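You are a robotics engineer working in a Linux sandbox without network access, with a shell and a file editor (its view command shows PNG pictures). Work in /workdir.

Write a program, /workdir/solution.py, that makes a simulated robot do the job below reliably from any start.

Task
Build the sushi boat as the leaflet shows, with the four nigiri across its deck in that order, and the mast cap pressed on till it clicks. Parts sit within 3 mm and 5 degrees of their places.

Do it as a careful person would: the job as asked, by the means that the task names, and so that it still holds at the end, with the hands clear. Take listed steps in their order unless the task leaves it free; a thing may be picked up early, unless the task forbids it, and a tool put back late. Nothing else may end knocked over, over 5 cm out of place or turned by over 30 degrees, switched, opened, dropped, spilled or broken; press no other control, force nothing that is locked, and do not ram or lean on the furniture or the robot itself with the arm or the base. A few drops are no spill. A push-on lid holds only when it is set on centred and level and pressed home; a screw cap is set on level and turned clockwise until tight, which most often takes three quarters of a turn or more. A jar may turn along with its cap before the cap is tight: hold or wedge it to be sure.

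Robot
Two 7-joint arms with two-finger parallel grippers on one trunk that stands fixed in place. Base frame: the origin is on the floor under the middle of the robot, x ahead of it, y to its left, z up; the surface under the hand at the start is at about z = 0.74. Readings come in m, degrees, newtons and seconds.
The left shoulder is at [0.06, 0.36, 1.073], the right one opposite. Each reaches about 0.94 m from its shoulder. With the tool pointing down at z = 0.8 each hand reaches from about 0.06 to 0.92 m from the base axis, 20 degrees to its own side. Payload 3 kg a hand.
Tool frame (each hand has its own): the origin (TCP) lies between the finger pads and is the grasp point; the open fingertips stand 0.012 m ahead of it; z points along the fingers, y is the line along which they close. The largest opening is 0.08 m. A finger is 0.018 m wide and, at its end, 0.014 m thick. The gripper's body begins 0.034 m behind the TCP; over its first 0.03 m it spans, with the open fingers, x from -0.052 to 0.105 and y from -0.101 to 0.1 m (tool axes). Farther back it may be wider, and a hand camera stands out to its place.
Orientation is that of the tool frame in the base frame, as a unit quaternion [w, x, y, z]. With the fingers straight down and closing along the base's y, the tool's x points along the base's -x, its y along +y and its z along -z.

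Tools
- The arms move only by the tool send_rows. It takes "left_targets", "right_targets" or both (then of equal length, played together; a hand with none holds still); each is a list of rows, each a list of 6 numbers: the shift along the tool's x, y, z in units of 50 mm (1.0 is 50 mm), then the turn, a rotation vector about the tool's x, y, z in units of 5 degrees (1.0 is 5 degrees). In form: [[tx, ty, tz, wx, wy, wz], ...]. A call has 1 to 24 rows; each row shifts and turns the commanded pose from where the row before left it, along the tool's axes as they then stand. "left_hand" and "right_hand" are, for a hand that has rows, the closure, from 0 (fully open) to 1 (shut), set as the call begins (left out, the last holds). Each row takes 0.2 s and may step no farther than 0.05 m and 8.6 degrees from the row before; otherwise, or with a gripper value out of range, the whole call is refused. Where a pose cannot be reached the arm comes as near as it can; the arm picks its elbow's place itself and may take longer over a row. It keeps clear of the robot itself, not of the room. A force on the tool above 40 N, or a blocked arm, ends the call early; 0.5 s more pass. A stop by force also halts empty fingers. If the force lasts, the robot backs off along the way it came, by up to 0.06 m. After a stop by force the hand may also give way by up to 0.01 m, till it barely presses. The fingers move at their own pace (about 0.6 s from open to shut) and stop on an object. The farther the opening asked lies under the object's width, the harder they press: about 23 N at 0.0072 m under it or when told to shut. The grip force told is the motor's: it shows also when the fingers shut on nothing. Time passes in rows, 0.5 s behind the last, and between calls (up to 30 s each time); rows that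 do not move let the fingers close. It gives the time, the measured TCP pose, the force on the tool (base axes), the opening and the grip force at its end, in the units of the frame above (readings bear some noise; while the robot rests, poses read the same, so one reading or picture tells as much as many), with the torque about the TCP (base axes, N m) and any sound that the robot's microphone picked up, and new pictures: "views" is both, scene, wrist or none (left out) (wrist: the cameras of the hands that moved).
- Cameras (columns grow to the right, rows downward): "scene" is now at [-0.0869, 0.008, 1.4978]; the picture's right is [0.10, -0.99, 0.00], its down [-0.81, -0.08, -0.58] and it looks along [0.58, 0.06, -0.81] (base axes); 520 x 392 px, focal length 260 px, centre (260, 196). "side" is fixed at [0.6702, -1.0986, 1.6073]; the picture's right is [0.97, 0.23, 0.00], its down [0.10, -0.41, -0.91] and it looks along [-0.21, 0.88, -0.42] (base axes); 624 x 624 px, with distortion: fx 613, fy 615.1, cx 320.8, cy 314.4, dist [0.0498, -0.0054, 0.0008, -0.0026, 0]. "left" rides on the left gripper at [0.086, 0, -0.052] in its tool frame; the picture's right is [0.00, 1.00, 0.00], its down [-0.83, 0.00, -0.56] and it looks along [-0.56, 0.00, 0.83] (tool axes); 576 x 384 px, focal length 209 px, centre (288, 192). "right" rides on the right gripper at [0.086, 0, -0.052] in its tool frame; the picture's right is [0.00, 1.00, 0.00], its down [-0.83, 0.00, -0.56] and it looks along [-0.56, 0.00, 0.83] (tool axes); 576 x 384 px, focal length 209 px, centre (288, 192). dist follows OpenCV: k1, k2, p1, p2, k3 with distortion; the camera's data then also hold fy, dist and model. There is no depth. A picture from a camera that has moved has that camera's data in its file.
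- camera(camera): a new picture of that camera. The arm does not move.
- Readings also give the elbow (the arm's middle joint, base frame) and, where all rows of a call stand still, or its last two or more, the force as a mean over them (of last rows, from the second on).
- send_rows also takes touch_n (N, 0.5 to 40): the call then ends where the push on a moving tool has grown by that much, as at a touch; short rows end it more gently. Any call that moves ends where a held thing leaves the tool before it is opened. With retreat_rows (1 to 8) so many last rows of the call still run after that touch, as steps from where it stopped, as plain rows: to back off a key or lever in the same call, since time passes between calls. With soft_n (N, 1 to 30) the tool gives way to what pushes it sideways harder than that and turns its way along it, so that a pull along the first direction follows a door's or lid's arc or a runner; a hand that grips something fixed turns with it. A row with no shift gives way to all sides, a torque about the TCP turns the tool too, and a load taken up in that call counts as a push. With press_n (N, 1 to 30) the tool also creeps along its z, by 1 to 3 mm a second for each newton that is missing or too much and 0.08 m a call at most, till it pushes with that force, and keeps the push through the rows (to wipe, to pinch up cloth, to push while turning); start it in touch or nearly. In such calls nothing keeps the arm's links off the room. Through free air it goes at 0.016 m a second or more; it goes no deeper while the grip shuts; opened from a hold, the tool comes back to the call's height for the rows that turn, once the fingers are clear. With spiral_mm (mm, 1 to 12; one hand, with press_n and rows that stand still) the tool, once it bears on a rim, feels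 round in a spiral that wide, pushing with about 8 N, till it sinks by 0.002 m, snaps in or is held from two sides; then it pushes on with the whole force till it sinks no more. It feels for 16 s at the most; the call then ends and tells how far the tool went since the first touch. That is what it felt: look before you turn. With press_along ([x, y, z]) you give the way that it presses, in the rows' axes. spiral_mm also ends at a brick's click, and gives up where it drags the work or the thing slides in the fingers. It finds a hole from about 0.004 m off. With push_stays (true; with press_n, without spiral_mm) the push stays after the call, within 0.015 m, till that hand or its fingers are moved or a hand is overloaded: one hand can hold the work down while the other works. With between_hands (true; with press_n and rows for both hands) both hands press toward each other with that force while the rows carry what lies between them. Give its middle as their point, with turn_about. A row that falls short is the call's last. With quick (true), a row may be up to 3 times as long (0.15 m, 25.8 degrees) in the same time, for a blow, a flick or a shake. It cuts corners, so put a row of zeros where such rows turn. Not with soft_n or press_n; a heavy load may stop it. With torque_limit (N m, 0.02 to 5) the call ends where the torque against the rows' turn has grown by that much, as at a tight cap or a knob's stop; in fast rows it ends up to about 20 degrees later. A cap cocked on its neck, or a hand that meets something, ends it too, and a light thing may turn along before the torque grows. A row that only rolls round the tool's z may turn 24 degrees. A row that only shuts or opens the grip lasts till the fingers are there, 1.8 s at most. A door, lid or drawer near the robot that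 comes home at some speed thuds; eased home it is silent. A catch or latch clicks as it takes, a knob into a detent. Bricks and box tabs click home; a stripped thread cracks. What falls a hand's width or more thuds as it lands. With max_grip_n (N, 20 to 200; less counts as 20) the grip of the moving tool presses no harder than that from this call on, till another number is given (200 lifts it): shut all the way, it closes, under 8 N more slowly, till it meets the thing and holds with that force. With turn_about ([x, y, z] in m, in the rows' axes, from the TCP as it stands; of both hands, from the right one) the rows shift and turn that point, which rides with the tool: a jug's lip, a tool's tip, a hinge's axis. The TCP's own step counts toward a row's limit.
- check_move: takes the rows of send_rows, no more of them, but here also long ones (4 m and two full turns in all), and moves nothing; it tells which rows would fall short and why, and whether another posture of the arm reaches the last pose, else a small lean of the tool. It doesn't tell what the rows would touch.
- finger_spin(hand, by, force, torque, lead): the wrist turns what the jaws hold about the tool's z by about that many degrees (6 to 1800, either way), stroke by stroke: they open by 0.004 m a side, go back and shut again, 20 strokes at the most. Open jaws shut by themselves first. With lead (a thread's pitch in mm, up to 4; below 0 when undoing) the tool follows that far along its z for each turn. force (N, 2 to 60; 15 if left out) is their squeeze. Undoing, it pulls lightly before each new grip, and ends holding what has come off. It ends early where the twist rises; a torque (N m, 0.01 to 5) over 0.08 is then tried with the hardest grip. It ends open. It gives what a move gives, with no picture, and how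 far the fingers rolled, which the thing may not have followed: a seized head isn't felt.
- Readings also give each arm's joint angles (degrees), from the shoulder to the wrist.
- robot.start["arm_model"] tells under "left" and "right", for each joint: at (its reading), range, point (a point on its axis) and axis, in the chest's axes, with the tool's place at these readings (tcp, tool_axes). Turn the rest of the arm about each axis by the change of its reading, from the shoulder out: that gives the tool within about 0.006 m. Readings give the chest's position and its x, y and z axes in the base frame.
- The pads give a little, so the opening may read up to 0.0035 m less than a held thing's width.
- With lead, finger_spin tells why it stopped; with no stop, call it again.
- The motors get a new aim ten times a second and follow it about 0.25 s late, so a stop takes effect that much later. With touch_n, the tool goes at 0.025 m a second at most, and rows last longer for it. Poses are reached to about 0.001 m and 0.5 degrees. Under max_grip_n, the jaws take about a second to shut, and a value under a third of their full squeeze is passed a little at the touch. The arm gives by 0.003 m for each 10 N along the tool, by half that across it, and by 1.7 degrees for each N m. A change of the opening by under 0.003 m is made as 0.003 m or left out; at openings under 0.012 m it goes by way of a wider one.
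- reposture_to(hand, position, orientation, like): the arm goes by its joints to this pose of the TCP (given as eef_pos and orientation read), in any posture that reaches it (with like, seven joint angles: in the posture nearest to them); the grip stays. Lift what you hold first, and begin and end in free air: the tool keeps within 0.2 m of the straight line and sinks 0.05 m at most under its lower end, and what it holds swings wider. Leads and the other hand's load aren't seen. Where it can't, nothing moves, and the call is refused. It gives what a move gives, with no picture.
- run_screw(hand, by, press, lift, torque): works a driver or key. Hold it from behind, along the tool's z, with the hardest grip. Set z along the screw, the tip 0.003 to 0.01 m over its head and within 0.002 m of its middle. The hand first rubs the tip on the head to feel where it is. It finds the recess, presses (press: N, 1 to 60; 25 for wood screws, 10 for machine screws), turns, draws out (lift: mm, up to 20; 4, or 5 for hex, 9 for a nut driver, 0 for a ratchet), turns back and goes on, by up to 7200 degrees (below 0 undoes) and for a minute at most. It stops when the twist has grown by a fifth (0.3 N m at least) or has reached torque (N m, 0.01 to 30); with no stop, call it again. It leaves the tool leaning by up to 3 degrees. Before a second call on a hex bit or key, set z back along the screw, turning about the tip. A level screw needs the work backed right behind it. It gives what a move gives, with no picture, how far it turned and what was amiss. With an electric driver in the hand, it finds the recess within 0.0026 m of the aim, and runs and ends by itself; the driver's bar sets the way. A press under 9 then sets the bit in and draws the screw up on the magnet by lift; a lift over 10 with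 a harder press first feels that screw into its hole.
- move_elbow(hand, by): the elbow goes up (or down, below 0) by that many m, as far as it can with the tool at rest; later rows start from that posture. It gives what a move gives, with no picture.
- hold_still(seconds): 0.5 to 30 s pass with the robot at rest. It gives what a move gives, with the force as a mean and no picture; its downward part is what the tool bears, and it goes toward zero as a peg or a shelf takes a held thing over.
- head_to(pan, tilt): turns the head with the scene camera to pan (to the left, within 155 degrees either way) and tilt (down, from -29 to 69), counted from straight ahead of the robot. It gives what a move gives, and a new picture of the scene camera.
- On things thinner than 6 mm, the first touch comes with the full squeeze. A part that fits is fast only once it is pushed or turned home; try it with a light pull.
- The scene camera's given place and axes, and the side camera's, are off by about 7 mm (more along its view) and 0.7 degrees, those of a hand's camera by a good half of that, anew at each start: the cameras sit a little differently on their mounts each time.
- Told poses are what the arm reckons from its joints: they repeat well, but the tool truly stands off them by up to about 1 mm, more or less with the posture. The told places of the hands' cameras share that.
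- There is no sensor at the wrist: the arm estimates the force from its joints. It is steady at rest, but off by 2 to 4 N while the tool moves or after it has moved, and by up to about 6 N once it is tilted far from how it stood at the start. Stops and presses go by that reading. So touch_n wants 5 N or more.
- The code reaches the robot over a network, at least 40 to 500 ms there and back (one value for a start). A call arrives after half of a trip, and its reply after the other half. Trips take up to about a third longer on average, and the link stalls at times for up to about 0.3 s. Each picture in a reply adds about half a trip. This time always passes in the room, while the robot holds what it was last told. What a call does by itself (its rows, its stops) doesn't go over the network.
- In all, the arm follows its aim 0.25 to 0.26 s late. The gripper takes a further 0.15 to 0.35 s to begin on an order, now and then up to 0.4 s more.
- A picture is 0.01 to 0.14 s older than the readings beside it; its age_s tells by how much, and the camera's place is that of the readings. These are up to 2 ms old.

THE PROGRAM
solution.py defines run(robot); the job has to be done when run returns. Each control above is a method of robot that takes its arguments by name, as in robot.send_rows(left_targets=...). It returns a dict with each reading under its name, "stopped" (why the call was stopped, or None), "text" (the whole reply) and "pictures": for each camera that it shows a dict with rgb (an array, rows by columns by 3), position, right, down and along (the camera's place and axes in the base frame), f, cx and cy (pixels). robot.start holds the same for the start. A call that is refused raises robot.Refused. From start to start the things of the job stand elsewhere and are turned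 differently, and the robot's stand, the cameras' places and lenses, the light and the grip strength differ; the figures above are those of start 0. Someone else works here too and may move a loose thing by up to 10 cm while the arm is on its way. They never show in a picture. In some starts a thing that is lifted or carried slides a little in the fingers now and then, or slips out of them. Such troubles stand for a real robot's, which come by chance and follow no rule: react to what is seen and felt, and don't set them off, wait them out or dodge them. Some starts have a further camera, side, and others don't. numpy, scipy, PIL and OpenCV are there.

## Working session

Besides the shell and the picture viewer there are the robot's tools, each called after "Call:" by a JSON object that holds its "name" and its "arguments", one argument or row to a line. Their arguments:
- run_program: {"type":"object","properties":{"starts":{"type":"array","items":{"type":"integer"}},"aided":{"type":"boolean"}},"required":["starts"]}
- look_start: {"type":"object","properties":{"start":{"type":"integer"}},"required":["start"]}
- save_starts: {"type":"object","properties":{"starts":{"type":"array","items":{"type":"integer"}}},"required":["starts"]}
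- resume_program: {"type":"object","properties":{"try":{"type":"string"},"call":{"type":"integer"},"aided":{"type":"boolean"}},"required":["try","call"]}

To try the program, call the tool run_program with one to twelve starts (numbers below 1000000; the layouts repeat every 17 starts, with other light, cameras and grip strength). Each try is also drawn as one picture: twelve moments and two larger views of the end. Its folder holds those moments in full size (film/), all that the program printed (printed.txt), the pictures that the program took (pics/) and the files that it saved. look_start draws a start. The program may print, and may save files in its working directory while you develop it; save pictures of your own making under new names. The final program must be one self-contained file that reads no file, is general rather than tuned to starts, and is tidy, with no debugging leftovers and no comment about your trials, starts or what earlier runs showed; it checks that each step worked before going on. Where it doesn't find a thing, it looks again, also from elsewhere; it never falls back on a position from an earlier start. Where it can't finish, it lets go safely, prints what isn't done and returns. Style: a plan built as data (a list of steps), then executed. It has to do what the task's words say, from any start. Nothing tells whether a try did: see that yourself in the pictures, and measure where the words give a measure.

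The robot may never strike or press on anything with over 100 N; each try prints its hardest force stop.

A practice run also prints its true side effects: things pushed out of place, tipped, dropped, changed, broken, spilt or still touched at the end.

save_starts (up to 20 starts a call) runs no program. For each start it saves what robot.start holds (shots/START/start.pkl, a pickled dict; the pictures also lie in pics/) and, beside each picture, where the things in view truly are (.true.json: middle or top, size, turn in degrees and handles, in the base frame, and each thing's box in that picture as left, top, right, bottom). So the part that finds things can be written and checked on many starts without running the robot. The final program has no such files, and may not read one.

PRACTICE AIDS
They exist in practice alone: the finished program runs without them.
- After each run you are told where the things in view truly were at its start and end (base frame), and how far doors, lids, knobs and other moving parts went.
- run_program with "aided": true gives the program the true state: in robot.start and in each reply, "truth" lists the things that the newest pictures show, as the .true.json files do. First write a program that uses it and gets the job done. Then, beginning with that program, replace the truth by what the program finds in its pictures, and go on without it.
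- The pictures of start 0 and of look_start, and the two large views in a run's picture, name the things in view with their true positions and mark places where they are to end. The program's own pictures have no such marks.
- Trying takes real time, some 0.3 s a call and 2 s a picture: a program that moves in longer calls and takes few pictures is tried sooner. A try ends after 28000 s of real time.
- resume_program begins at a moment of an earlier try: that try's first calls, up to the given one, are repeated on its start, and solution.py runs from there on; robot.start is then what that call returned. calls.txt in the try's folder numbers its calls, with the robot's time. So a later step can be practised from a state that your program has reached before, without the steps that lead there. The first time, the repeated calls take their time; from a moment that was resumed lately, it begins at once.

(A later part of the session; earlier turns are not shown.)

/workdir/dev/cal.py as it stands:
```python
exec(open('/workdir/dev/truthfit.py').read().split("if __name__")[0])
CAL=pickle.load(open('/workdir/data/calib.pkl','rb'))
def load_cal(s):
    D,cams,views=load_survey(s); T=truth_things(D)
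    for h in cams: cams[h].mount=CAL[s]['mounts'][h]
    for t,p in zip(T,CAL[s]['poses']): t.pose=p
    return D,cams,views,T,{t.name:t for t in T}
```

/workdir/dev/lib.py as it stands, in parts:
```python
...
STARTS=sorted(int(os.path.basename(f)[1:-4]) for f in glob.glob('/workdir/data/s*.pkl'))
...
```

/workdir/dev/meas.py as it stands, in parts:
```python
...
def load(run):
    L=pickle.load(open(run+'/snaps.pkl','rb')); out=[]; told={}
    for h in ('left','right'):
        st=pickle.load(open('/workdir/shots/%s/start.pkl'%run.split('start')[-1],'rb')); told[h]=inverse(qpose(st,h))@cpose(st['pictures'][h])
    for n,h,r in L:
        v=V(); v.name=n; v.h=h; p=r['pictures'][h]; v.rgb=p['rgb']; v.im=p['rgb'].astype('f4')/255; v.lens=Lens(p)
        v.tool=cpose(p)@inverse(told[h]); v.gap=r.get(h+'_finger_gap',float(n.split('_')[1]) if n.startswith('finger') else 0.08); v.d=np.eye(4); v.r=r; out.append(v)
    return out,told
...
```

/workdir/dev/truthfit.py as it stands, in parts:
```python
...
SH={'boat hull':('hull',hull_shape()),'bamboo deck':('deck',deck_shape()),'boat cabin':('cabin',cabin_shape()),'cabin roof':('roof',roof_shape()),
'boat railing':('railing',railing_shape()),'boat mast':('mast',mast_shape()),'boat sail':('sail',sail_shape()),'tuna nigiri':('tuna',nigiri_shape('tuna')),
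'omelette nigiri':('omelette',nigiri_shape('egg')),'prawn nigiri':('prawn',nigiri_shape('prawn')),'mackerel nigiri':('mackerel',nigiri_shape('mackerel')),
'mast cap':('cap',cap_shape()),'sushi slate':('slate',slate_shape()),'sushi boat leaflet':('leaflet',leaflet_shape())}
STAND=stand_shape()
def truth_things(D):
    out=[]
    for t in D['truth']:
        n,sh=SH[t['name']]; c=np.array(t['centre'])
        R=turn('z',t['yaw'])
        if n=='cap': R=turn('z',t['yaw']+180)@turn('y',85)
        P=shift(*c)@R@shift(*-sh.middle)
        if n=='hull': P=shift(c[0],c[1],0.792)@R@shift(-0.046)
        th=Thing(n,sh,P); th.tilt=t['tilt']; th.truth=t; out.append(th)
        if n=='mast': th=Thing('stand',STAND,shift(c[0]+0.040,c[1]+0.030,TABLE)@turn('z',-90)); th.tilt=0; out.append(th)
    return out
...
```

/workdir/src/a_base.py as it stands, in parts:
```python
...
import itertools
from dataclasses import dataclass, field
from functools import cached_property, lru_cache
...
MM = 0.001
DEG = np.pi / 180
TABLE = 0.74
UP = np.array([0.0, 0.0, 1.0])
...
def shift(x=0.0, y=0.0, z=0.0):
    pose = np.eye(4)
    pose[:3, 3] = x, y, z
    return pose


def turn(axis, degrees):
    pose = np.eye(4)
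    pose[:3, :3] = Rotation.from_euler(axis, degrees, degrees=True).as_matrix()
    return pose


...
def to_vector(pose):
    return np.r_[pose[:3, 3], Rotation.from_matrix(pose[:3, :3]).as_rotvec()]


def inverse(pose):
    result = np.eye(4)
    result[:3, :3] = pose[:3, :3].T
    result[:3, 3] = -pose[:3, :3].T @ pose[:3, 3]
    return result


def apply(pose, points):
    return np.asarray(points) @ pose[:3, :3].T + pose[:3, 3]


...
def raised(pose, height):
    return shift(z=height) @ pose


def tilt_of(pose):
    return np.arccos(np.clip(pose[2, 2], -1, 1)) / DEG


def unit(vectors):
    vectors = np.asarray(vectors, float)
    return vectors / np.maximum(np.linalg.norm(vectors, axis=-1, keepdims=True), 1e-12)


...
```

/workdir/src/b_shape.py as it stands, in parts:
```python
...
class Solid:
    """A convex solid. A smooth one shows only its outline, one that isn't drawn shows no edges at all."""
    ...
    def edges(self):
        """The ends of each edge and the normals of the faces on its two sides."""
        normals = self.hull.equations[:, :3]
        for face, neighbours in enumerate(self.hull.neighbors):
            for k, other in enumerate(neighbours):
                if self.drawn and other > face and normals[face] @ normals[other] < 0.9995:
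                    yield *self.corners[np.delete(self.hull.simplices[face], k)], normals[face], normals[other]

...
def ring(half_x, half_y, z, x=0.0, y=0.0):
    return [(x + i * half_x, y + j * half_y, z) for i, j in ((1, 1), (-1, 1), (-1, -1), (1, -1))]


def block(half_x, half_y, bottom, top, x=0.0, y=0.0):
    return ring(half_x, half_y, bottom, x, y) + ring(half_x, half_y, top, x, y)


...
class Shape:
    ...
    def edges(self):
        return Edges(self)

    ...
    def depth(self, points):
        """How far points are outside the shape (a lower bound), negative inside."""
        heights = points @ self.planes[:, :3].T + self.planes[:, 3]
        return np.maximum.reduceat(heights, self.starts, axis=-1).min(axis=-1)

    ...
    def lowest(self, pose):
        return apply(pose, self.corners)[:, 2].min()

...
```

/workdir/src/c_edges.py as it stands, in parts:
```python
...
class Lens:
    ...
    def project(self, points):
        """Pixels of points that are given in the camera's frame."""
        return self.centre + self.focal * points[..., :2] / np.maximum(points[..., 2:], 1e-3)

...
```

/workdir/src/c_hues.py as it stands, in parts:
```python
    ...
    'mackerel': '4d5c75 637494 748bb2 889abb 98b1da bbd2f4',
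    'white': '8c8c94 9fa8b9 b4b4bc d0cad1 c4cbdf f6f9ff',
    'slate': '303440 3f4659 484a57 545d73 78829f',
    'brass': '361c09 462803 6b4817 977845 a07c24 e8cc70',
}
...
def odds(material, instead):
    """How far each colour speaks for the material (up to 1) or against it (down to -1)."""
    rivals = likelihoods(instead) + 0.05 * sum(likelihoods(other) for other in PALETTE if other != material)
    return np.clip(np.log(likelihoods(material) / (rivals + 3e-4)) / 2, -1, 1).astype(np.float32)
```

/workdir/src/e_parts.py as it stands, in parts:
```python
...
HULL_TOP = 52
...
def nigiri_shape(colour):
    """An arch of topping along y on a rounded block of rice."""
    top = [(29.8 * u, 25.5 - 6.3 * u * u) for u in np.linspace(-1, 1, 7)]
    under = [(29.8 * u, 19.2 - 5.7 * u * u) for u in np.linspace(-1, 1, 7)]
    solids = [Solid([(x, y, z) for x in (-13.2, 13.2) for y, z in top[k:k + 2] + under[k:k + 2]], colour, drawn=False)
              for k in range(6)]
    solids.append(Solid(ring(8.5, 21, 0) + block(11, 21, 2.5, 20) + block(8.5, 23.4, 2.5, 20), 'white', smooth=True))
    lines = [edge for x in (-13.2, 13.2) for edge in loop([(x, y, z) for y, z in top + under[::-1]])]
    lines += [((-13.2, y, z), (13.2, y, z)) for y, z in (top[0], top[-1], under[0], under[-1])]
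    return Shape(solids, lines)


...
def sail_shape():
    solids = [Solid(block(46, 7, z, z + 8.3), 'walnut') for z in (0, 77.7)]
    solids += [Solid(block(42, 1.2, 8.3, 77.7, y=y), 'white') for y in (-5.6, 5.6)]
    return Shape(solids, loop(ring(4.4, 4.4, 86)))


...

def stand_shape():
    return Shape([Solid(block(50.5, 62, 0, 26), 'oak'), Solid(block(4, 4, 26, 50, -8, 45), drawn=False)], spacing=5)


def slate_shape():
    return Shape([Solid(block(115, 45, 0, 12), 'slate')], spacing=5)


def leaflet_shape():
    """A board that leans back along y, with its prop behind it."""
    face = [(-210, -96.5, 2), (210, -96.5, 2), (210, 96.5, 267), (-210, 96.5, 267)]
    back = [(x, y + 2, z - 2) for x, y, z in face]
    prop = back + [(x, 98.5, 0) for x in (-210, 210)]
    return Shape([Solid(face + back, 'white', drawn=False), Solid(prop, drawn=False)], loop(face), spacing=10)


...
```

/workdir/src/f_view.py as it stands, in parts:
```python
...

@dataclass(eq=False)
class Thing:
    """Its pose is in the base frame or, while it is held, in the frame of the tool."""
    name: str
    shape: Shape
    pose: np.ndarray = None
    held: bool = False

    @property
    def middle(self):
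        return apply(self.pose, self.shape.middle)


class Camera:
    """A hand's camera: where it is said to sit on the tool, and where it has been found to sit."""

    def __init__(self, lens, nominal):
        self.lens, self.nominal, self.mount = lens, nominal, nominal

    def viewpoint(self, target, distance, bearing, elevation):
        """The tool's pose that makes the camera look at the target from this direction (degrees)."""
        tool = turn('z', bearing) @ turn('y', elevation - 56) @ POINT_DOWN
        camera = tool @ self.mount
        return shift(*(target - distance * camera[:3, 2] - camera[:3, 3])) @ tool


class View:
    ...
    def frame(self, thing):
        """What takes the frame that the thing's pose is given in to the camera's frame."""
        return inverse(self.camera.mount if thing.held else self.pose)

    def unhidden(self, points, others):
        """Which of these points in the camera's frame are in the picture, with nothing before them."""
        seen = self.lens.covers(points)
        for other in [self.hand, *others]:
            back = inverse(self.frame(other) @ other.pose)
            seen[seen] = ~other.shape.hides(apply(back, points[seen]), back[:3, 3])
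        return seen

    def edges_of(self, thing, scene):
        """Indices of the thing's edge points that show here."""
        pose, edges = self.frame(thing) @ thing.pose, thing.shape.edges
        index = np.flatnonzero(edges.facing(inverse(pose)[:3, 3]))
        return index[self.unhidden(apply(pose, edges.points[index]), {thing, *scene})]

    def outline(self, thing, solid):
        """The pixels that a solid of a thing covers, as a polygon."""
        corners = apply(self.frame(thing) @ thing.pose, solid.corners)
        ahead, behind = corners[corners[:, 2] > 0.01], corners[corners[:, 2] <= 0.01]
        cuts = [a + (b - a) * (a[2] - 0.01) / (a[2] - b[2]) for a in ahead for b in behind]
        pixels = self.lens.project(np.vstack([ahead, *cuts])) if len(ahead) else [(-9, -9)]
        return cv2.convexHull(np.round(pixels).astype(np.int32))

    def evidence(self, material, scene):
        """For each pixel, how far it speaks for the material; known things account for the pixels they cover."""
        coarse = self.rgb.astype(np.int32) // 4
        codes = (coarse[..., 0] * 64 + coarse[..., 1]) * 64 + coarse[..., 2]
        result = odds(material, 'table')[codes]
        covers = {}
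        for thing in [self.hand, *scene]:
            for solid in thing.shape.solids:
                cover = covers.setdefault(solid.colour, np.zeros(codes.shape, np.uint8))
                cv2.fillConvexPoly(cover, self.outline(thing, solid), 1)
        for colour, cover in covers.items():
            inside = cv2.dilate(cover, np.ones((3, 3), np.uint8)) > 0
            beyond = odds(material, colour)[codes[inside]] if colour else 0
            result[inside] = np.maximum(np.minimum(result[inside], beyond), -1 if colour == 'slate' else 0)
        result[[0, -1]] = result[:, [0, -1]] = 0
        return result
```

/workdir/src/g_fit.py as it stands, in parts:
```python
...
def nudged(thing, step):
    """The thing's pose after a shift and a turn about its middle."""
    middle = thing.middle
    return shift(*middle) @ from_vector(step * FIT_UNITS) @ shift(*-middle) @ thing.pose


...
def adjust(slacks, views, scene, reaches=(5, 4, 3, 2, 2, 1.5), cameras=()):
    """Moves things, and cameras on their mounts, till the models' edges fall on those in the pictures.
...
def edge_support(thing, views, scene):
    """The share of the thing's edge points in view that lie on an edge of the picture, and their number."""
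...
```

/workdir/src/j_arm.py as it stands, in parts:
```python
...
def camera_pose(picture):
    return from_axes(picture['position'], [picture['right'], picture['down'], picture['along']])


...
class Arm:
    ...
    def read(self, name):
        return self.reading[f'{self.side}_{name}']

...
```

View /workdir/v/d.png

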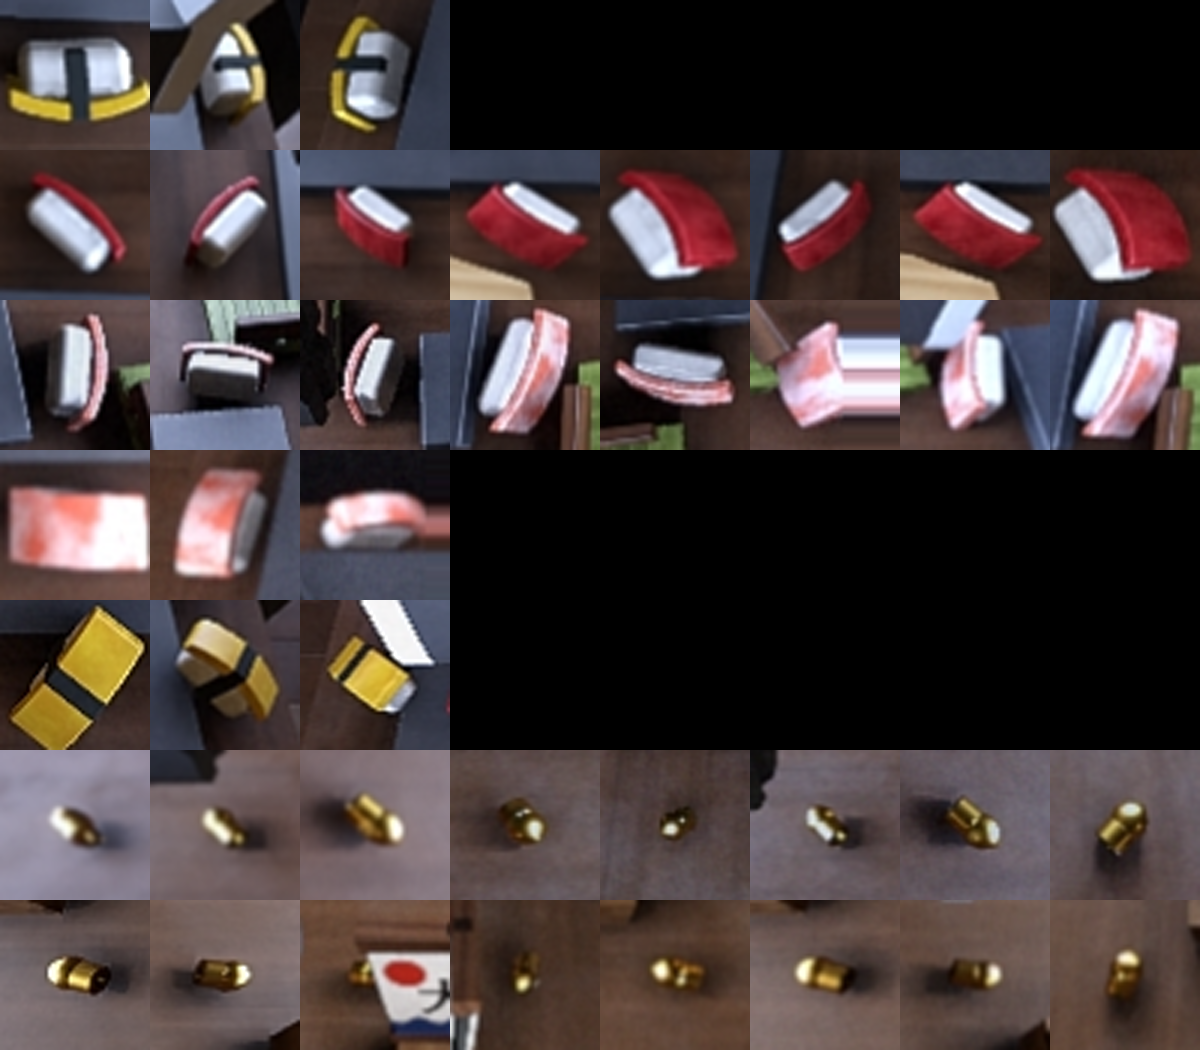

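```bash
cd /workdir && python - <<'E'
p='src/e_parts.py'; s=open(p).read()
s=s.replace("""    lines = [edge for x in (-13.2, 13.2) for edge in loop""","""    if colour == 'omelette':
        solids.append(Solid(block(13.5, 5, 18, 26) + ring(11.3, 5, 2), 'walnut', drawn=False))
    lines = [edge for x in (-13.2, 13.2) for edge in loop""")
s=s.replace("Solid(block(42, 1.2, 8.3, 77.7, y=y), 'white')","Solid(block(42, 1.2, 8.3, 77.7, y=y), 'cloth')")
s=s.replace("Solid(face + back, 'white', drawn=False)","Solid(face + back, 'paper', drawn=False)")
s=s.replace("20), 'white', smooth=True))","20), 'rice', smooth=True))")
s=s.replace("""def stand_shape():
    return Shape([Solid(block(50.5, 62, 0, 26), 'oak'), Solid(block(4, 4, 26, 50, -8, 45), drawn=False)], spacing=5)
""","""def stand_shape():
    return Shape([Solid(block(50.5, 62, 0, 26), 'oak'), Solid(block(4, 4, 26, 50, -8, 45), drawn=False)], spacing=5)


def joined(*members):
    \"\"\"One shape made of several, each with its pose.\"\"\"
    return Shape([Solid(apply(pose, solid.corners) / MM, solid.colour, solid.smooth, solid.drawn)
                  for shape, pose in members for solid in shape.solids], spacing=5)
""")
open(p,'w').write(s)
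p='src/c_hues.py'; s=open(p).read()
s=s.replace("'egg':","'omelette':")
s=s.replace("""    'white': '8c8c94 9fa8b9 b4b4bc d0cad1 c4cbdf f6f9ff',
""","""    'rice': '7a7a83 98989e aeb2c3 c8c8cc eef1f8',
    'cloth': '1e284e 882423 999398 b4b0b8 ccc9d2 eef1f8',
    'paper': '64646c 7a6d58 969aaa b2b2be ccd1e4 eef1f8',
""")
s=s.replace("'361c09 462803 6b4817 977845 a07c24 e8cc70'","'361c09 462803 6b4817 977845 a07c24 e8cc70 fff6dc'")
s=s.replace("0.05 * sum","0.04 * sum")
open(p,'w').write(s)
p='src/f_view.py'; s=open(p).read()
a=s.index("@dataclass(eq=False)\nclass Thing"); b=s.index("class Camera")
s=s[:a]+'''@dataclass(eq=False)
class Thing:
    """Its pose is in the base frame or, while it is held, in the frame of the tool."""
    name: str
    shape: Shape
    pose: np.ndarray = None
    held: bool = False
    folds: int = 1                              # it is the same after so many equal turns about z
    rests: list = field(default_factory=list)   # the ways it can lie; none for a thing that is never tilted
    grips: list = field(default_factory=list)

    @property
    def middle(self):
        return apply(self.pose, self.shape.middle)

    @cached_property
    def spins(self):
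        return np.array([turn('z', 360 * k / self.folds) for k in range(self.folds)])

    def at(self, pose):
        return replace(self, pose=pose)


'''+s[b:]
s=s.replace("thing.shape.edges\n        index = np.flatnonzero(edges.facing(inverse(pose)[:3, 3]))\n        return index[self.unhidden(apply(pose, edges.points[index]), {thing, *scene})]",
"thing.shape.edges\n        index = np.flatnonzero(edges.facing(inverse(pose)[:3, 3]))\n        others = [other for other in scene if other.name != thing.name]\n        return index[self.unhidden(apply(pose, edges.points[index]), [thing, *others])]")
open(p,'w').write(s)
p='src/a_base.py'; s=open(p).read()
s=s.replace("import dataclass, field","import dataclass, field, replace")
open(p,'w').write(s)
p='src/b_shape.py'; s=open(p).read()
s=s.replace("[:300]","[:240]")
open(p,'w').write(s)
p='dev/truthfit.py'; s=open(p).read()
s=s.replace("nigiri_shape('egg')","nigiri_shape('omelette')").replace("th=Thing(n,sh,P);","th=Thing(n+'2' if any(o.name==n for o in out) else n,sh,P);")
open(p,'w').write(s)
E
cat > src/h_find.py <<'E'


# ---------------------------------------------------------------- finding things

WORK_AREA = np.array([(0.22, -0.75), (1.02, 0.75)])
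LEVELS = TABLE + np.array([0, 12, 26, HULL_TOP - 12, HULL_TOP]) * MM


class Search:
    """Tries poses of a thing against the colours in some pictures."""

    def __init__(self, thing, views, scene):
        self.thing, self.shape, self.views, self.scene = thing, thing.shape, views, scene
        self.random = np.random.default_rng(0)
        skin, probes = self.shape.skin, self.shape.probes
        self.points, self.normals = skin.points[probes], skin.normals[probes]
        materials, self.layers = np.unique(skin.colours[probes], return_inverse=True)
        self.maps = [view.evidence(materials, scene) for view in views]

    def scores(self, poses):
        """For each pose: the evidence for it, and the most that these pictures could give."""
        total, most = np.zeros((2, len(poses)))
        for view, maps in zip(self.views, self.maps):
            local = (view.frame(self.thing) @ poses).astype(np.float32)
            near = view.lens.covers(self.middles(local), -100)
            axes, origins = local[near, :3, :3], local[near, None, :3, 3]
            points = self.points.astype(np.float32) @ axes.transpose(0, 2, 1) + origins
            facing = -((origins @ axes)[:, 0] @ self.normals.T + (self.points * self.normals).sum(axis=1))
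            weights = np.maximum(facing, 0) / np.linalg.norm(points, axis=2) / len(self.points)
            pixels = np.clip(view.lens.project(points) + 0.5, 0, view.lens.size - 1).astype(int)
            values = maps[self.layers, pixels[..., 1], pixels[..., 0]]
            total[near] += (weights * values).sum(axis=1)
            most[near] += (weights * (values != 0)).sum(axis=1)
        return total, most

    def middles(self, poses):
        return poses[:, :3, :3] @ self.shape.middle + poses[:, :3, 3]

    def possible(self, poses):
        """Those of the poses that are in the work area and not inside another thing."""
        middles = self.middles(poses)
        free = ((middles[:, :2] > WORK_AREA[0]) & (middles[:, :2] < WORK_AREA[1])).all(axis=1)
        for other in self.scene:
            free &= other.shape.depth(apply(inverse(other.pose), middles)) > 3 * MM
        return poses[free]

    def guesses(self, lifts, count=2000):
        """Poses that put some point of the shape on the line of sight through a pixel of its colour."""
        main = np.bincount(self.layers).argmax()
        rays = []
        for view, maps in zip(self.views, self.maps):
            rows, columns = np.nonzero(cv2.blur(maps[main], (3, 3)) > 0.3)
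            sights = np.c_[(np.c_[columns, rows] - view.lens.centre) / view.lens.focal, np.ones(len(rows))]
            rays.append(np.c_[np.tile(view.pose[:3, 3], (len(rows), 1)), sights @ view.pose[:3, :3].T])
        rays = np.vstack(rays)
        rays = self.random.choice(rays, 8 * count if len(rays) else 0)
        resting = [raised(rest, TABLE + lift * MM - self.shape.lowest(rest))
                   for rest in self.thing.rests or [np.eye(4)] for lift in lifts]
        poses = self.random.choice(resting, len(rays))
        spins = Rotation.from_rotvec(np.outer(self.random.uniform(0, 2 * np.pi, len(rays)), UP))
        poses[:, :3, :3] = spins.as_matrix() @ poses[:, :3, :3]
        points = self.random.choice(self.points[self.layers == main], len(rays))
        points = (poses[:, :3, :3] @ points[..., None])[..., 0] + poses[:, :3, 3]
        reach = (points[:, 2] - rays[:, 2]) / np.minimum(rays[:, 5], -0.01)
        poses[:, :3, 3] += rays[:, :3] + reach[:, None] * rays[:, 3:] - points
        return self.possible(poses)[:count]

    def climb(self, poses, slack, rounds=12, brood=24):
        """Improves each pose by trying others ever nearer to it."""
        for scale in np.geomspace(1, 0.1, rounds):
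            steps = self.random.normal(size=(len(poses), brood, 6)) * np.multiply(slack, FIT_UNITS) * scale
            steps[:, 0] = 0
            steps, tried = steps.reshape(-1, 6), np.repeat(poses, brood, axis=0)
            middles = self.middles(tried) + steps[:, :3]
            tried[:, :3, :3] = Rotation.from_rotvec(steps[:, 3:]).as_matrix() @ tried[:, :3, :3]
            tried[:, :3, 3] = middles - tried[:, :3, :3] @ self.shape.middle
            best = self.scores(tried)[0].reshape(-1, brood).argmax(axis=1)
            poses = tried.reshape(-1, brood, 4, 4)[np.arange(len(poses)), best]
        return poses

    def distinct(self, poses, count, distance, angle):
        """The best of the poses, without those that are near a better one."""
        poses, chosen = poses[np.argsort(-self.scores(poses)[0])], []
        while len(poses) and len(chosen) < count:
            chosen.append(poses[0])
            twins = (poses[0] @ self.thing.spins)[:, :3, :3].reshape(-1, 9)
            cosines = ((poses[:, :3, :3].reshape(-1, 9) @ twins.T).max(axis=1) - 1) / 2
            distances = np.linalg.norm(self.middles(poses) - self.middles(poses[:1]), axis=1)
            poses = poses[(distances > distance) | (cosines < np.cos(angle * DEG))]
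        return np.reshape(chosen, (-1, 4, 4))

    def candidates(self, lifts):
        radius = self.shape.radius
        step = max(5, radius / MM / 10)
        slack = (step, step, 4, 10, 10, 15) if self.thing.rests else (step, step, 0, 0, 0, 8)
        poses = self.distinct(self.guesses(lifts), 16, radius / 2, 30)
        return self.distinct(self.possible(self.climb(poses, slack)), 5, radius / 4, 20) if len(poses) else []


def levelled(thing):
    """The thing's pose set flat on the surface that it seems to rest on, or None if it leans."""
    ups = np.vstack([(rest @ thing.spins)[:, 2, :3] for rest in thing.rests]) @ thing.pose[:3, :3].T
    up = ups[ups[:, 2].argmax()]
    pose = nudged(thing, np.r_[0, 0, 0, np.cross(up, UP) / DEG])
    lifts = LEVELS - thing.shape.lowest(pose)
    lift = lifts[np.abs(lifts).argmin()]
    return raised(pose, lift) if up[2] > np.cos(8 * DEG) and abs(lift) < 3.5 * MM else None


def fit_resting(thing, views, scene):
    """Fits a thing that lies about to the edges in the pictures."""
    adjust({thing: FREE if thing.rests else LEVEL}, views, scene)
    flat = levelled(thing) if thing.rests else None
    if flat is not None:
        thing.pose = flat
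        adjust({thing: LEVEL}, views, scene, reaches=(3, 2, 2, 1.5))


def find(thing, views, scene, lifts=(0, 12)):
    """The pose at which both the colours and the edges show the thing, or None."""
    search, best, merit = Search(thing, views, scene), None, 0
    for pose in search.candidates(lifts if thing.rests else [0]):
        trial = thing.at(pose)
        fit_resting(trial, views, scene)
        (total,), (most,) = search.scores(trial.pose[None])
        support = edge_support(trial, views, scene)[0]
        DBG.append((thing.name, trial.pose, total, most, support))
        if total * support ** 2 > merit:
            best, merit = trial.pose, total * support ** 2
    return best
E
python - <<'E'
p='/workdir/src/f_view.py'; s=open(p).read()
a=s.index("    def evidence(")
s=s[:a]+'''    def evidence(self, materials, scene):
        """How far each pixel speaks for each material; known things account for the pixels that they cover."""
        coarse = self.rgb.astype(np.int32) // 4
        codes = (coarse[..., 0] * 64 + coarse[..., 1]) * 64 + coarse[..., 2]
        maps = np.array([odds(material, 'table')[codes] for material in materials])
        covers = {}
        for thing in [self.hand, *scene]:
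            for solid in thing.shape.solids:
                cover = covers.setdefault(solid.colour, np.zeros(codes.shape, np.uint8))
                cv2.fillConvexPoly(cover, self.outline(thing, solid), 1)
        for colour, cover in covers.items():
            inside = np.nonzero(cv2.dilate(cover, np.ones((3, 3), np.uint8)))
            for material, layer in zip(materials, maps):
                beyond = odds(material, colour)[codes[inside]] if colour else 0
                layer[inside] = np.maximum(np.minimum(layer[inside], beyond), -1 if colour == 'slate' else 0)
        maps[:, [0, -1]] = maps[:, :, [0, -1]] = 0
        return maps
'''
open(p,'w').write(s)
E
cat > dev/t6.py <<'E'
exec(open('/workdir/dev/cal.py').read())
def symerr(t,P,n):
    best=None
    for k in range(n):
        d=inverse(t.pose)@P@turn('z',360*k/n); a=np.linalg.norm(to_vector(d)[3:])/DEG
        if best is None or a<best: best=a
    return np.linalg.norm(apply(P,t.shape.middle)-t.middle)/MM,best
SYM=dict(hull=1,leaflet=1,slate=2,deck=2,stand=1,railing=2,railing2=2,roof=4,cabin=4,tuna=2,omelette=2,prawn=2,mackerel=2,cap=72)
I=np.eye(4); DBG=[]
RACK=joined((STAND,I),(SH['boat sail'][1],shift(-0.008,0.045,0.026)))
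for s in (map(int,sys.argv[1:]) if sys.argv[1:] else STARTS):
    D,cams,views,T,N=load_cal(s); scene=[]; line_=f'{s:2d}'; t0=time.time(); log=[]
    for h in cams:
        p=D['start']['pictures'][h]; views.append(View(cams[h],p['rgb'],camera_pose(p)@inverse(cams[h].nominal),0.08))
    for n in ['hull','leaflet','slate','deck','stand','railing','railing2','roof','cabin','tuna','omelette','prawn','mackerel','cap']:
        sh=RACK if n=='stand' else N[n].shape
        rests=[]
        if n in('tuna','omelette','prawn','mackerel'): rests=[I,turn('y',90)]
        if n=='cap': rests=[turn('y',85),I]
        if n in('roof','cabin','railing','railing2','deck'): rests=[I]
        th=Thing(n,sh,folds=SYM[n],rests=rests); DBG.clear()
        P=find(th,views,scene)
        if P is None: line_+=' '+n+' NONE!'; continue
        t=min((t for t in T if t.name[:5]==n[:5]),key=lambda t:np.linalg.norm(t.middle-apply(P,t.shape.middle)))
        def err(P):
            d,a=symerr(t,P,SYM[n])
            if t.tilt and n!='cap': a=abs(tilt_of(P)-t.tilt)
            return d,a
        d,a=err(P)
        log+=[(s,n,*err(q),tot,most,sup,q is P) for _,q,tot,most,sup in DBG]
        if d>2.5 or a>4: line_+=f' {n[:4]} {d:.0f}/{a:.0f}'+('!' if d>8 or a>15 else ' ')
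        if d>15: line_+=str(apply(P,sh.middle))
        scene.append(Thing(n,t.shape,P))
        if n=='stand': scene+=[N['mast'],N['sail']]
    print(line_,'%.0fs'%(time.time()-t0),flush=True); pickle.dump(log,open(f'/tmp/log{s}.pkl','wb'))
E
export OMP_NUM_THREADS=1 OPENBLAS_NUM_THREADS=1; (python dev/t6.py 0 1 2 3 4 5 6 7 8 9 10 11 12 > /tmp/a.txt &  python dev/t6.py 13 14 15 16 17 21 22 23 25 27 29 30 > /tmp/b.txt; wait); cat /tmp/a.txt /tmp/b.txt | cut -c1-330
```

```text
 0 rail 5/6  rail 2/8  30s
 1 hull 8/0! leaf 4/1  stan 4/8  rail 2/13  29s
 2 slat 4/0  stan 266/140![ 0.61 -0.04  0.8 ] rail 8/0  mack 8/18! 30s
 3 slat 12/1! cap 1/10  29s
 4 leaf 25/0![0.91 0.15 0.87] tuna 3/10  30s
 5 leaf 4/0  cap 0/6  30s
 6 leaf 3/2  deck 6/6  stan 252/110![ 0.61 -0.1   0.8 ] mack 1/13  30s
 7 cap 2/5  28s
 8 hull 11/0! stan 175/169![ 0.62 -0.03  0.8 ] rail 15/0![0.38 0.05 0.75] cap 0/8  29s
 9 leaf 9/1! stan 3/4  rail 3/9  28s
10 leaf 3/0  slat 8/0  deck 8/0  cabi 3/10  29s
11 stan 273/4![ 0.54 -0.08  0.8 ] cap 1/13  27s
12 leaf 8/0  slat 12/0! deck 4/5  stan 848/180![1.   0.39 0.8 ] praw 5/43! 25s
13 leaf 9/1! omel 4/16! 30s
14 leaf 7/1  mack 2/5  29s
15 leaf 3/2  rail 2/9  29s
16 slat 8/0! stan 3/6  rail 2/9  29s
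17 leaf 3/0  27s
21 leaf 4/0  slat 8/0! stan 3/5  30s
22 leaf 3/1  31s
23 leaf 6/0  slat 3/0  stan 268/173![ 0.61 -0.09  0.8 ] omel 3/1  30s
25 leaf 15/2![0.87 0.2  0.87] stan 3/6  29s
27 leaf 12/1! slat 9/0! deck 6/13  rail 6/11  29s
29 leaf 6/1  rail 10/0! omel 3/4  praw 1/9  30s
30 leaf 6/1  omel 2/11  28s
```

```bash
cd /workdir && python - <<'E'
p='src/h_find.py'; s=open(p).read()
a=s.index("    def possible("); b=s.index("    def guesses(")
s=s[:a]+'''    def possible(self, poses):
        """Those of the poses that are in the work area and not inside another thing."""
        middles = self.middles(poses)
        free = ((middles[:, :2] > WORK_AREA[0]) & (middles[:, :2] < WORK_AREA[1])).all(axis=1)
        points = self.points[:10] @ poses[:, :3, :3].transpose(0, 2, 1) + poses[:, None, :3, 3]
        for other in self.scene:
            near = free & (np.linalg.norm(middles - other.middle, axis=1) < self.shape.radius + other.shape.radius)
            back = inverse(other.pose)
            free[near] = ((other.shape.depth(apply(back, middles[near])) > 3 * MM)
                          & (other.shape.depth(apply(back, points[near])).min(axis=1) > -8 * MM))
        return poses[free]

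'''+s[b:]
a=s.index("    def climb("); b=s.index("    def distinct(")
s=s[:a]+'''    def varied(self, poses, steps):
        """The poses, each shifted and turned about the shape's middle by its step."""
        result = poses.copy()
        result[:, :3, :3] = Rotation.from_rotvec(steps[:, 3:]).as_matrix() @ poses[:, :3, :3]
        result[:, :3, 3] += self.middles(poses) + steps[:, :3] - self.middles(result)
        return result

    def climb(self, poses, slack, rounds, brood=32):
        """Moves each pose, again and again, to the mean of the best among others near it."""
        spread = np.tile(slack * FIT_UNITS, (len(poses), 1))
        for _ in range(rounds):
            steps = self.random.normal(size=(len(poses), brood, 6)) * spread[:, None]
            scores = self.scores(self.varied(np.repeat(poses, brood, axis=0), steps.reshape(-1, 6)))[0]
            best = np.take_along_axis(steps, np.argsort(-scores.reshape(-1, brood, 1), axis=1)[:, :6], axis=1)
            poses = self.varied(poses, best.mean(axis=1))
            spread = 0.55 * spread + 0.42 * np.sqrt((best ** 2).mean(axis=1))
        return poses

'''+s[b:]
a=s.index("    def candidates(")
s=s[:a]+'''    def candidates(self, lifts):
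        radius = self.shape.radius
        step = max(4, radius / MM / 12)
        slack = np.array([step, step, 3, 8, 8, 15] if self.thing.rests else [step, step, 0, 0, 0, 8])
        poses = self.distinct(self.guesses(lifts), 20, radius / 2, 30)
        for rounds, count, scale in ((5, 6, 1), (14, 4, 0.6)):
            if len(poses):
                poses = self.distinct(self.possible(self.climb(poses, slack * scale, rounds)), count, radius / 4, 20)
        return poses


def levelled(thing):
    """The thing's pose set flat on the surface that it seems to rest on, or None if it clearly leans."""
    ups = np.vstack([(rest @ thing.spins)[:, 2, :3] for rest in thing.rests or [np.eye(4)]]) @ thing.pose[:3, :3].T
    up = ups[ups[:, 2].argmax()]
    axis = np.cross(up, UP)
    pose = nudged(thing, np.r_[0, 0, 0, unit(axis) * np.arctan2(np.linalg.norm(axis), up[2]) / DEG])
    lifts = LEVELS - thing.shape.lowest(pose)
    return raised(pose, lifts[np.abs(lifts).argmin()]) if up[2] > np.cos(25 * DEG) else None


def fit_resting(thing, views, scene):
    """Fits a thing to the edges in the pictures, as lying flat unless leaning suits them better; gives the support."""
    fits = []
    for pose, slack, credit in ((levelled(thing), LEVEL, 1), (thing.pose if thing.rests else None, FREE, 0.92)):
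        if pose is not None:
            trial = thing.at(pose)
            adjust({trial: slack}, views, scene, reaches=(7, 6, 5, 4, 3, 2, 2, 1.5))
            fits.append((credit * edge_support(trial, views, scene)[0], trial.pose))
    support, thing.pose = max(fits, key=lambda fit: fit[0])
    return support


def find(thing, views, scene, lifts=(0, 12)):
    """The pose at which both the colours and the edges show the thing, or None."""
    search, best, merit = Search(thing, views, scene), None, 0
    for pose in search.candidates(lifts if thing.rests else [0]):
        trial = thing.at(pose)
        support = fit_resting(trial, views, scene)
        (total,), (most,) = search.scores(trial.pose[None])
        DBG.append((thing.name, trial.pose, total, most, support))
        if total * support ** 2 > merit:
            best, merit = trial.pose, total * support ** 2
    return best
'''
open(p,'w').write(s)
p='src/f_view.py'; s=open(p).read()
s=s.replace("beyond = odds(material, colour)[codes[inside]] if colour else 0","beyond = 2 * odds(material, colour)[codes[inside]] - 1 if colour else 0")
open(p,'w').write(s)
E
cat > dev/all6.sh <<'E'
export OMP_NUM_THREADS=1 OPENBLAS_NUM_THREADS=1; (python dev/t6.py 0 1 2 3 4 5 6 7 8 9 10 11 12 > /tmp/a.txt &  python dev/t6.py 13 14 15 16 17 21 22 23 25 27 29 30 > /tmp/b.txt; wait); cat /tmp/a.txt /tmp/b.txt | cut -c1-330
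E
OMP_NUM_THREADS=1 OPENBLAS_NUM_THREADS=1 python -m cProfile -s tottime dev/t6.py 8 | head -24 | cut -c1-150
```

```text
 8 hull 8/0! stand NONE! 36s
         5240711 function calls (5226074 primitive calls) in 36.376 seconds

   Ordered by: internal time

   ncalls  tottime  percall  cumtime  percall filename:lineno(function)
   301537    8.608    0.000    8.608    0.000 {method 'reduce' of 'numpy.ufunc' objects}
      344    5.542    0.016   17.052    0.050 h_find.py:20(scores)
    28274    4.535    0.000    4.535    0.000 c_edges.py:19(project)
     9371    1.845    0.000    1.845    0.000 _methods.py:98(_clip)
     4428    1.664    0.000    4.841    0.001 c_edges.py:45(find_edges)
      518    1.609    0.003    1.938    0.004 b_shape.py:147(depth)
     7123    1.123    0.000    1.123    0.000 {method 'nonzero' of 'numpy.ndarray' objects}
     4428    0.891    0.000    1.220    0.000 c_edges.py:34(crowded)
    40716    0.863    0.000    2.304    0.000 b_shape.py:36(hides)
      196    0.662    0.003    3.708    0.019 f_view.py:78(evidence)
     4428    0.649    0.000    0.649    0.000 {remap}
    99069    0.627    0.000    5.609    0.000 _linalg.py:2623(norm)
    72146    0.506    0.000    1.394    0.000 b_shape.py:50(passes_near)
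       30    0.407    0.014    1.297    0.043 c_hues.py:34(likelihoods)
    86302    0.361    0.000    0.558    0.000 a_base.py:56(inverse)
    26466    0.341    0.000    0.438    0.000 _index_tricks_impl.py:344(__getitem__)
    43895    0.337    0.000    0.337    0.000 {method 'astype' of 'numpy.ndarray' objects}
    85790    0.318    0.000    1.017    0.000 a_base.py:89(unit)
```

```bash
cd /workdir && python - <<'E'
p='src/h_find.py'; s=open(p).read()
a=s.index("        total, most = np.zeros((2, len(poses)))"); b=s.index("    def middles(")
s=s[:a]+'''        total, most = np.zeros((2, len(poses)))
        points, normals = self.points.T.astype(np.float32), self.normals.T.astype(np.float32)
        for view, maps in zip(self.views, self.maps):
            local = view.frame(self.thing) @ poses
            middles = self.middles(local)
            near = view.lens.covers(middles, -100)
            local = local[near].astype(np.float32)
            x, y, z = (local[:, :3, :3] @ points + local[:, :3, 3:]).transpose(1, 0, 2)
            scale = np.float32(view.lens.focal) / np.maximum(z, 0.01)
            columns, rows = (np.clip(value * scale + np.float32(centre + 0.5), 0, int(size - 1)).astype(np.int32)
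                             for value, centre, size in zip((x, y), view.lens.centre, view.lens.size))
            facing = -((local[:, None, :3, 3] @ local[:, :3, :3])[:, 0] @ normals + (points * normals).sum(axis=0))
            weights, values = np.maximum(facing, 0), maps[self.layers, rows, columns]
            share = 1 / np.linalg.norm(middles[near], axis=1) / len(self.layers)
            total[near] += share * (weights * values).sum(axis=1)
            most[near] += share * (weights * (values != 0)).sum(axis=1)
        return total, most

'''+s[b:]
open(p,'w').write(s)
E
OMP_NUM_THREADS=1 OPENBLAS_NUM_THREADS=1 python dev/t6.py 8; python - <<'E'
import pickle
for r in pickle.load(open('/tmp/log8.pkl','rb'))[:12]: print(r[1],*['%.2f'%x for x in r[2:]])
exec(open('/workdir/dev/cal.py').read())
D,cams,views,T,N=load_cal(8)
ims=[]
for i in (3,4,6,8,9,11):
    v=views[i]; e=v.evidence(['pine','oak','cloth'],[])
    ims.append(np.hstack([v.rgb[::-1,::-1,::-1]]+[np.repeat((127+127*m[::-1,::-1,None]).astype('u1'),3,2) for m in e]))
cv2.imwrite('v/d.png',cv2.resize(np.vstack(ims),None,fx=0.6,fy=0.6,interpolation=cv2.INTER_AREA))
E
```

```text
 8 hull 9/0! stand NONE! 19s
hull 9.31 0.43 3.27 4.88 0.53 1.00
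hull 50.58 178.54 2.92 5.06 0.44 0.00
hull 107.72 179.74 2.83 5.08 0.52 0.00
hull 139.62 99.92 0.98 3.95 0.20 0.00
leaflet 1.63 0.24 1.10 1.72 0.89 1.00
leaflet 98.69 24.47 0.61 0.93 0.33 0.00
leaflet 93.32 24.30 0.74 1.28 0.22 0.00
slate 0.09 0.06 2.16 2.48 0.71 1.00
slate 44.59 56.57 0.33 2.47 0.10 0.00
slate 497.52 82.59 -0.13 0.95 0.08 0.00
deck 0.53 0.22 2.80 3.81 0.81 1.00
deck 18.86 28.72 1.51 3.60 0.20 0.00
```

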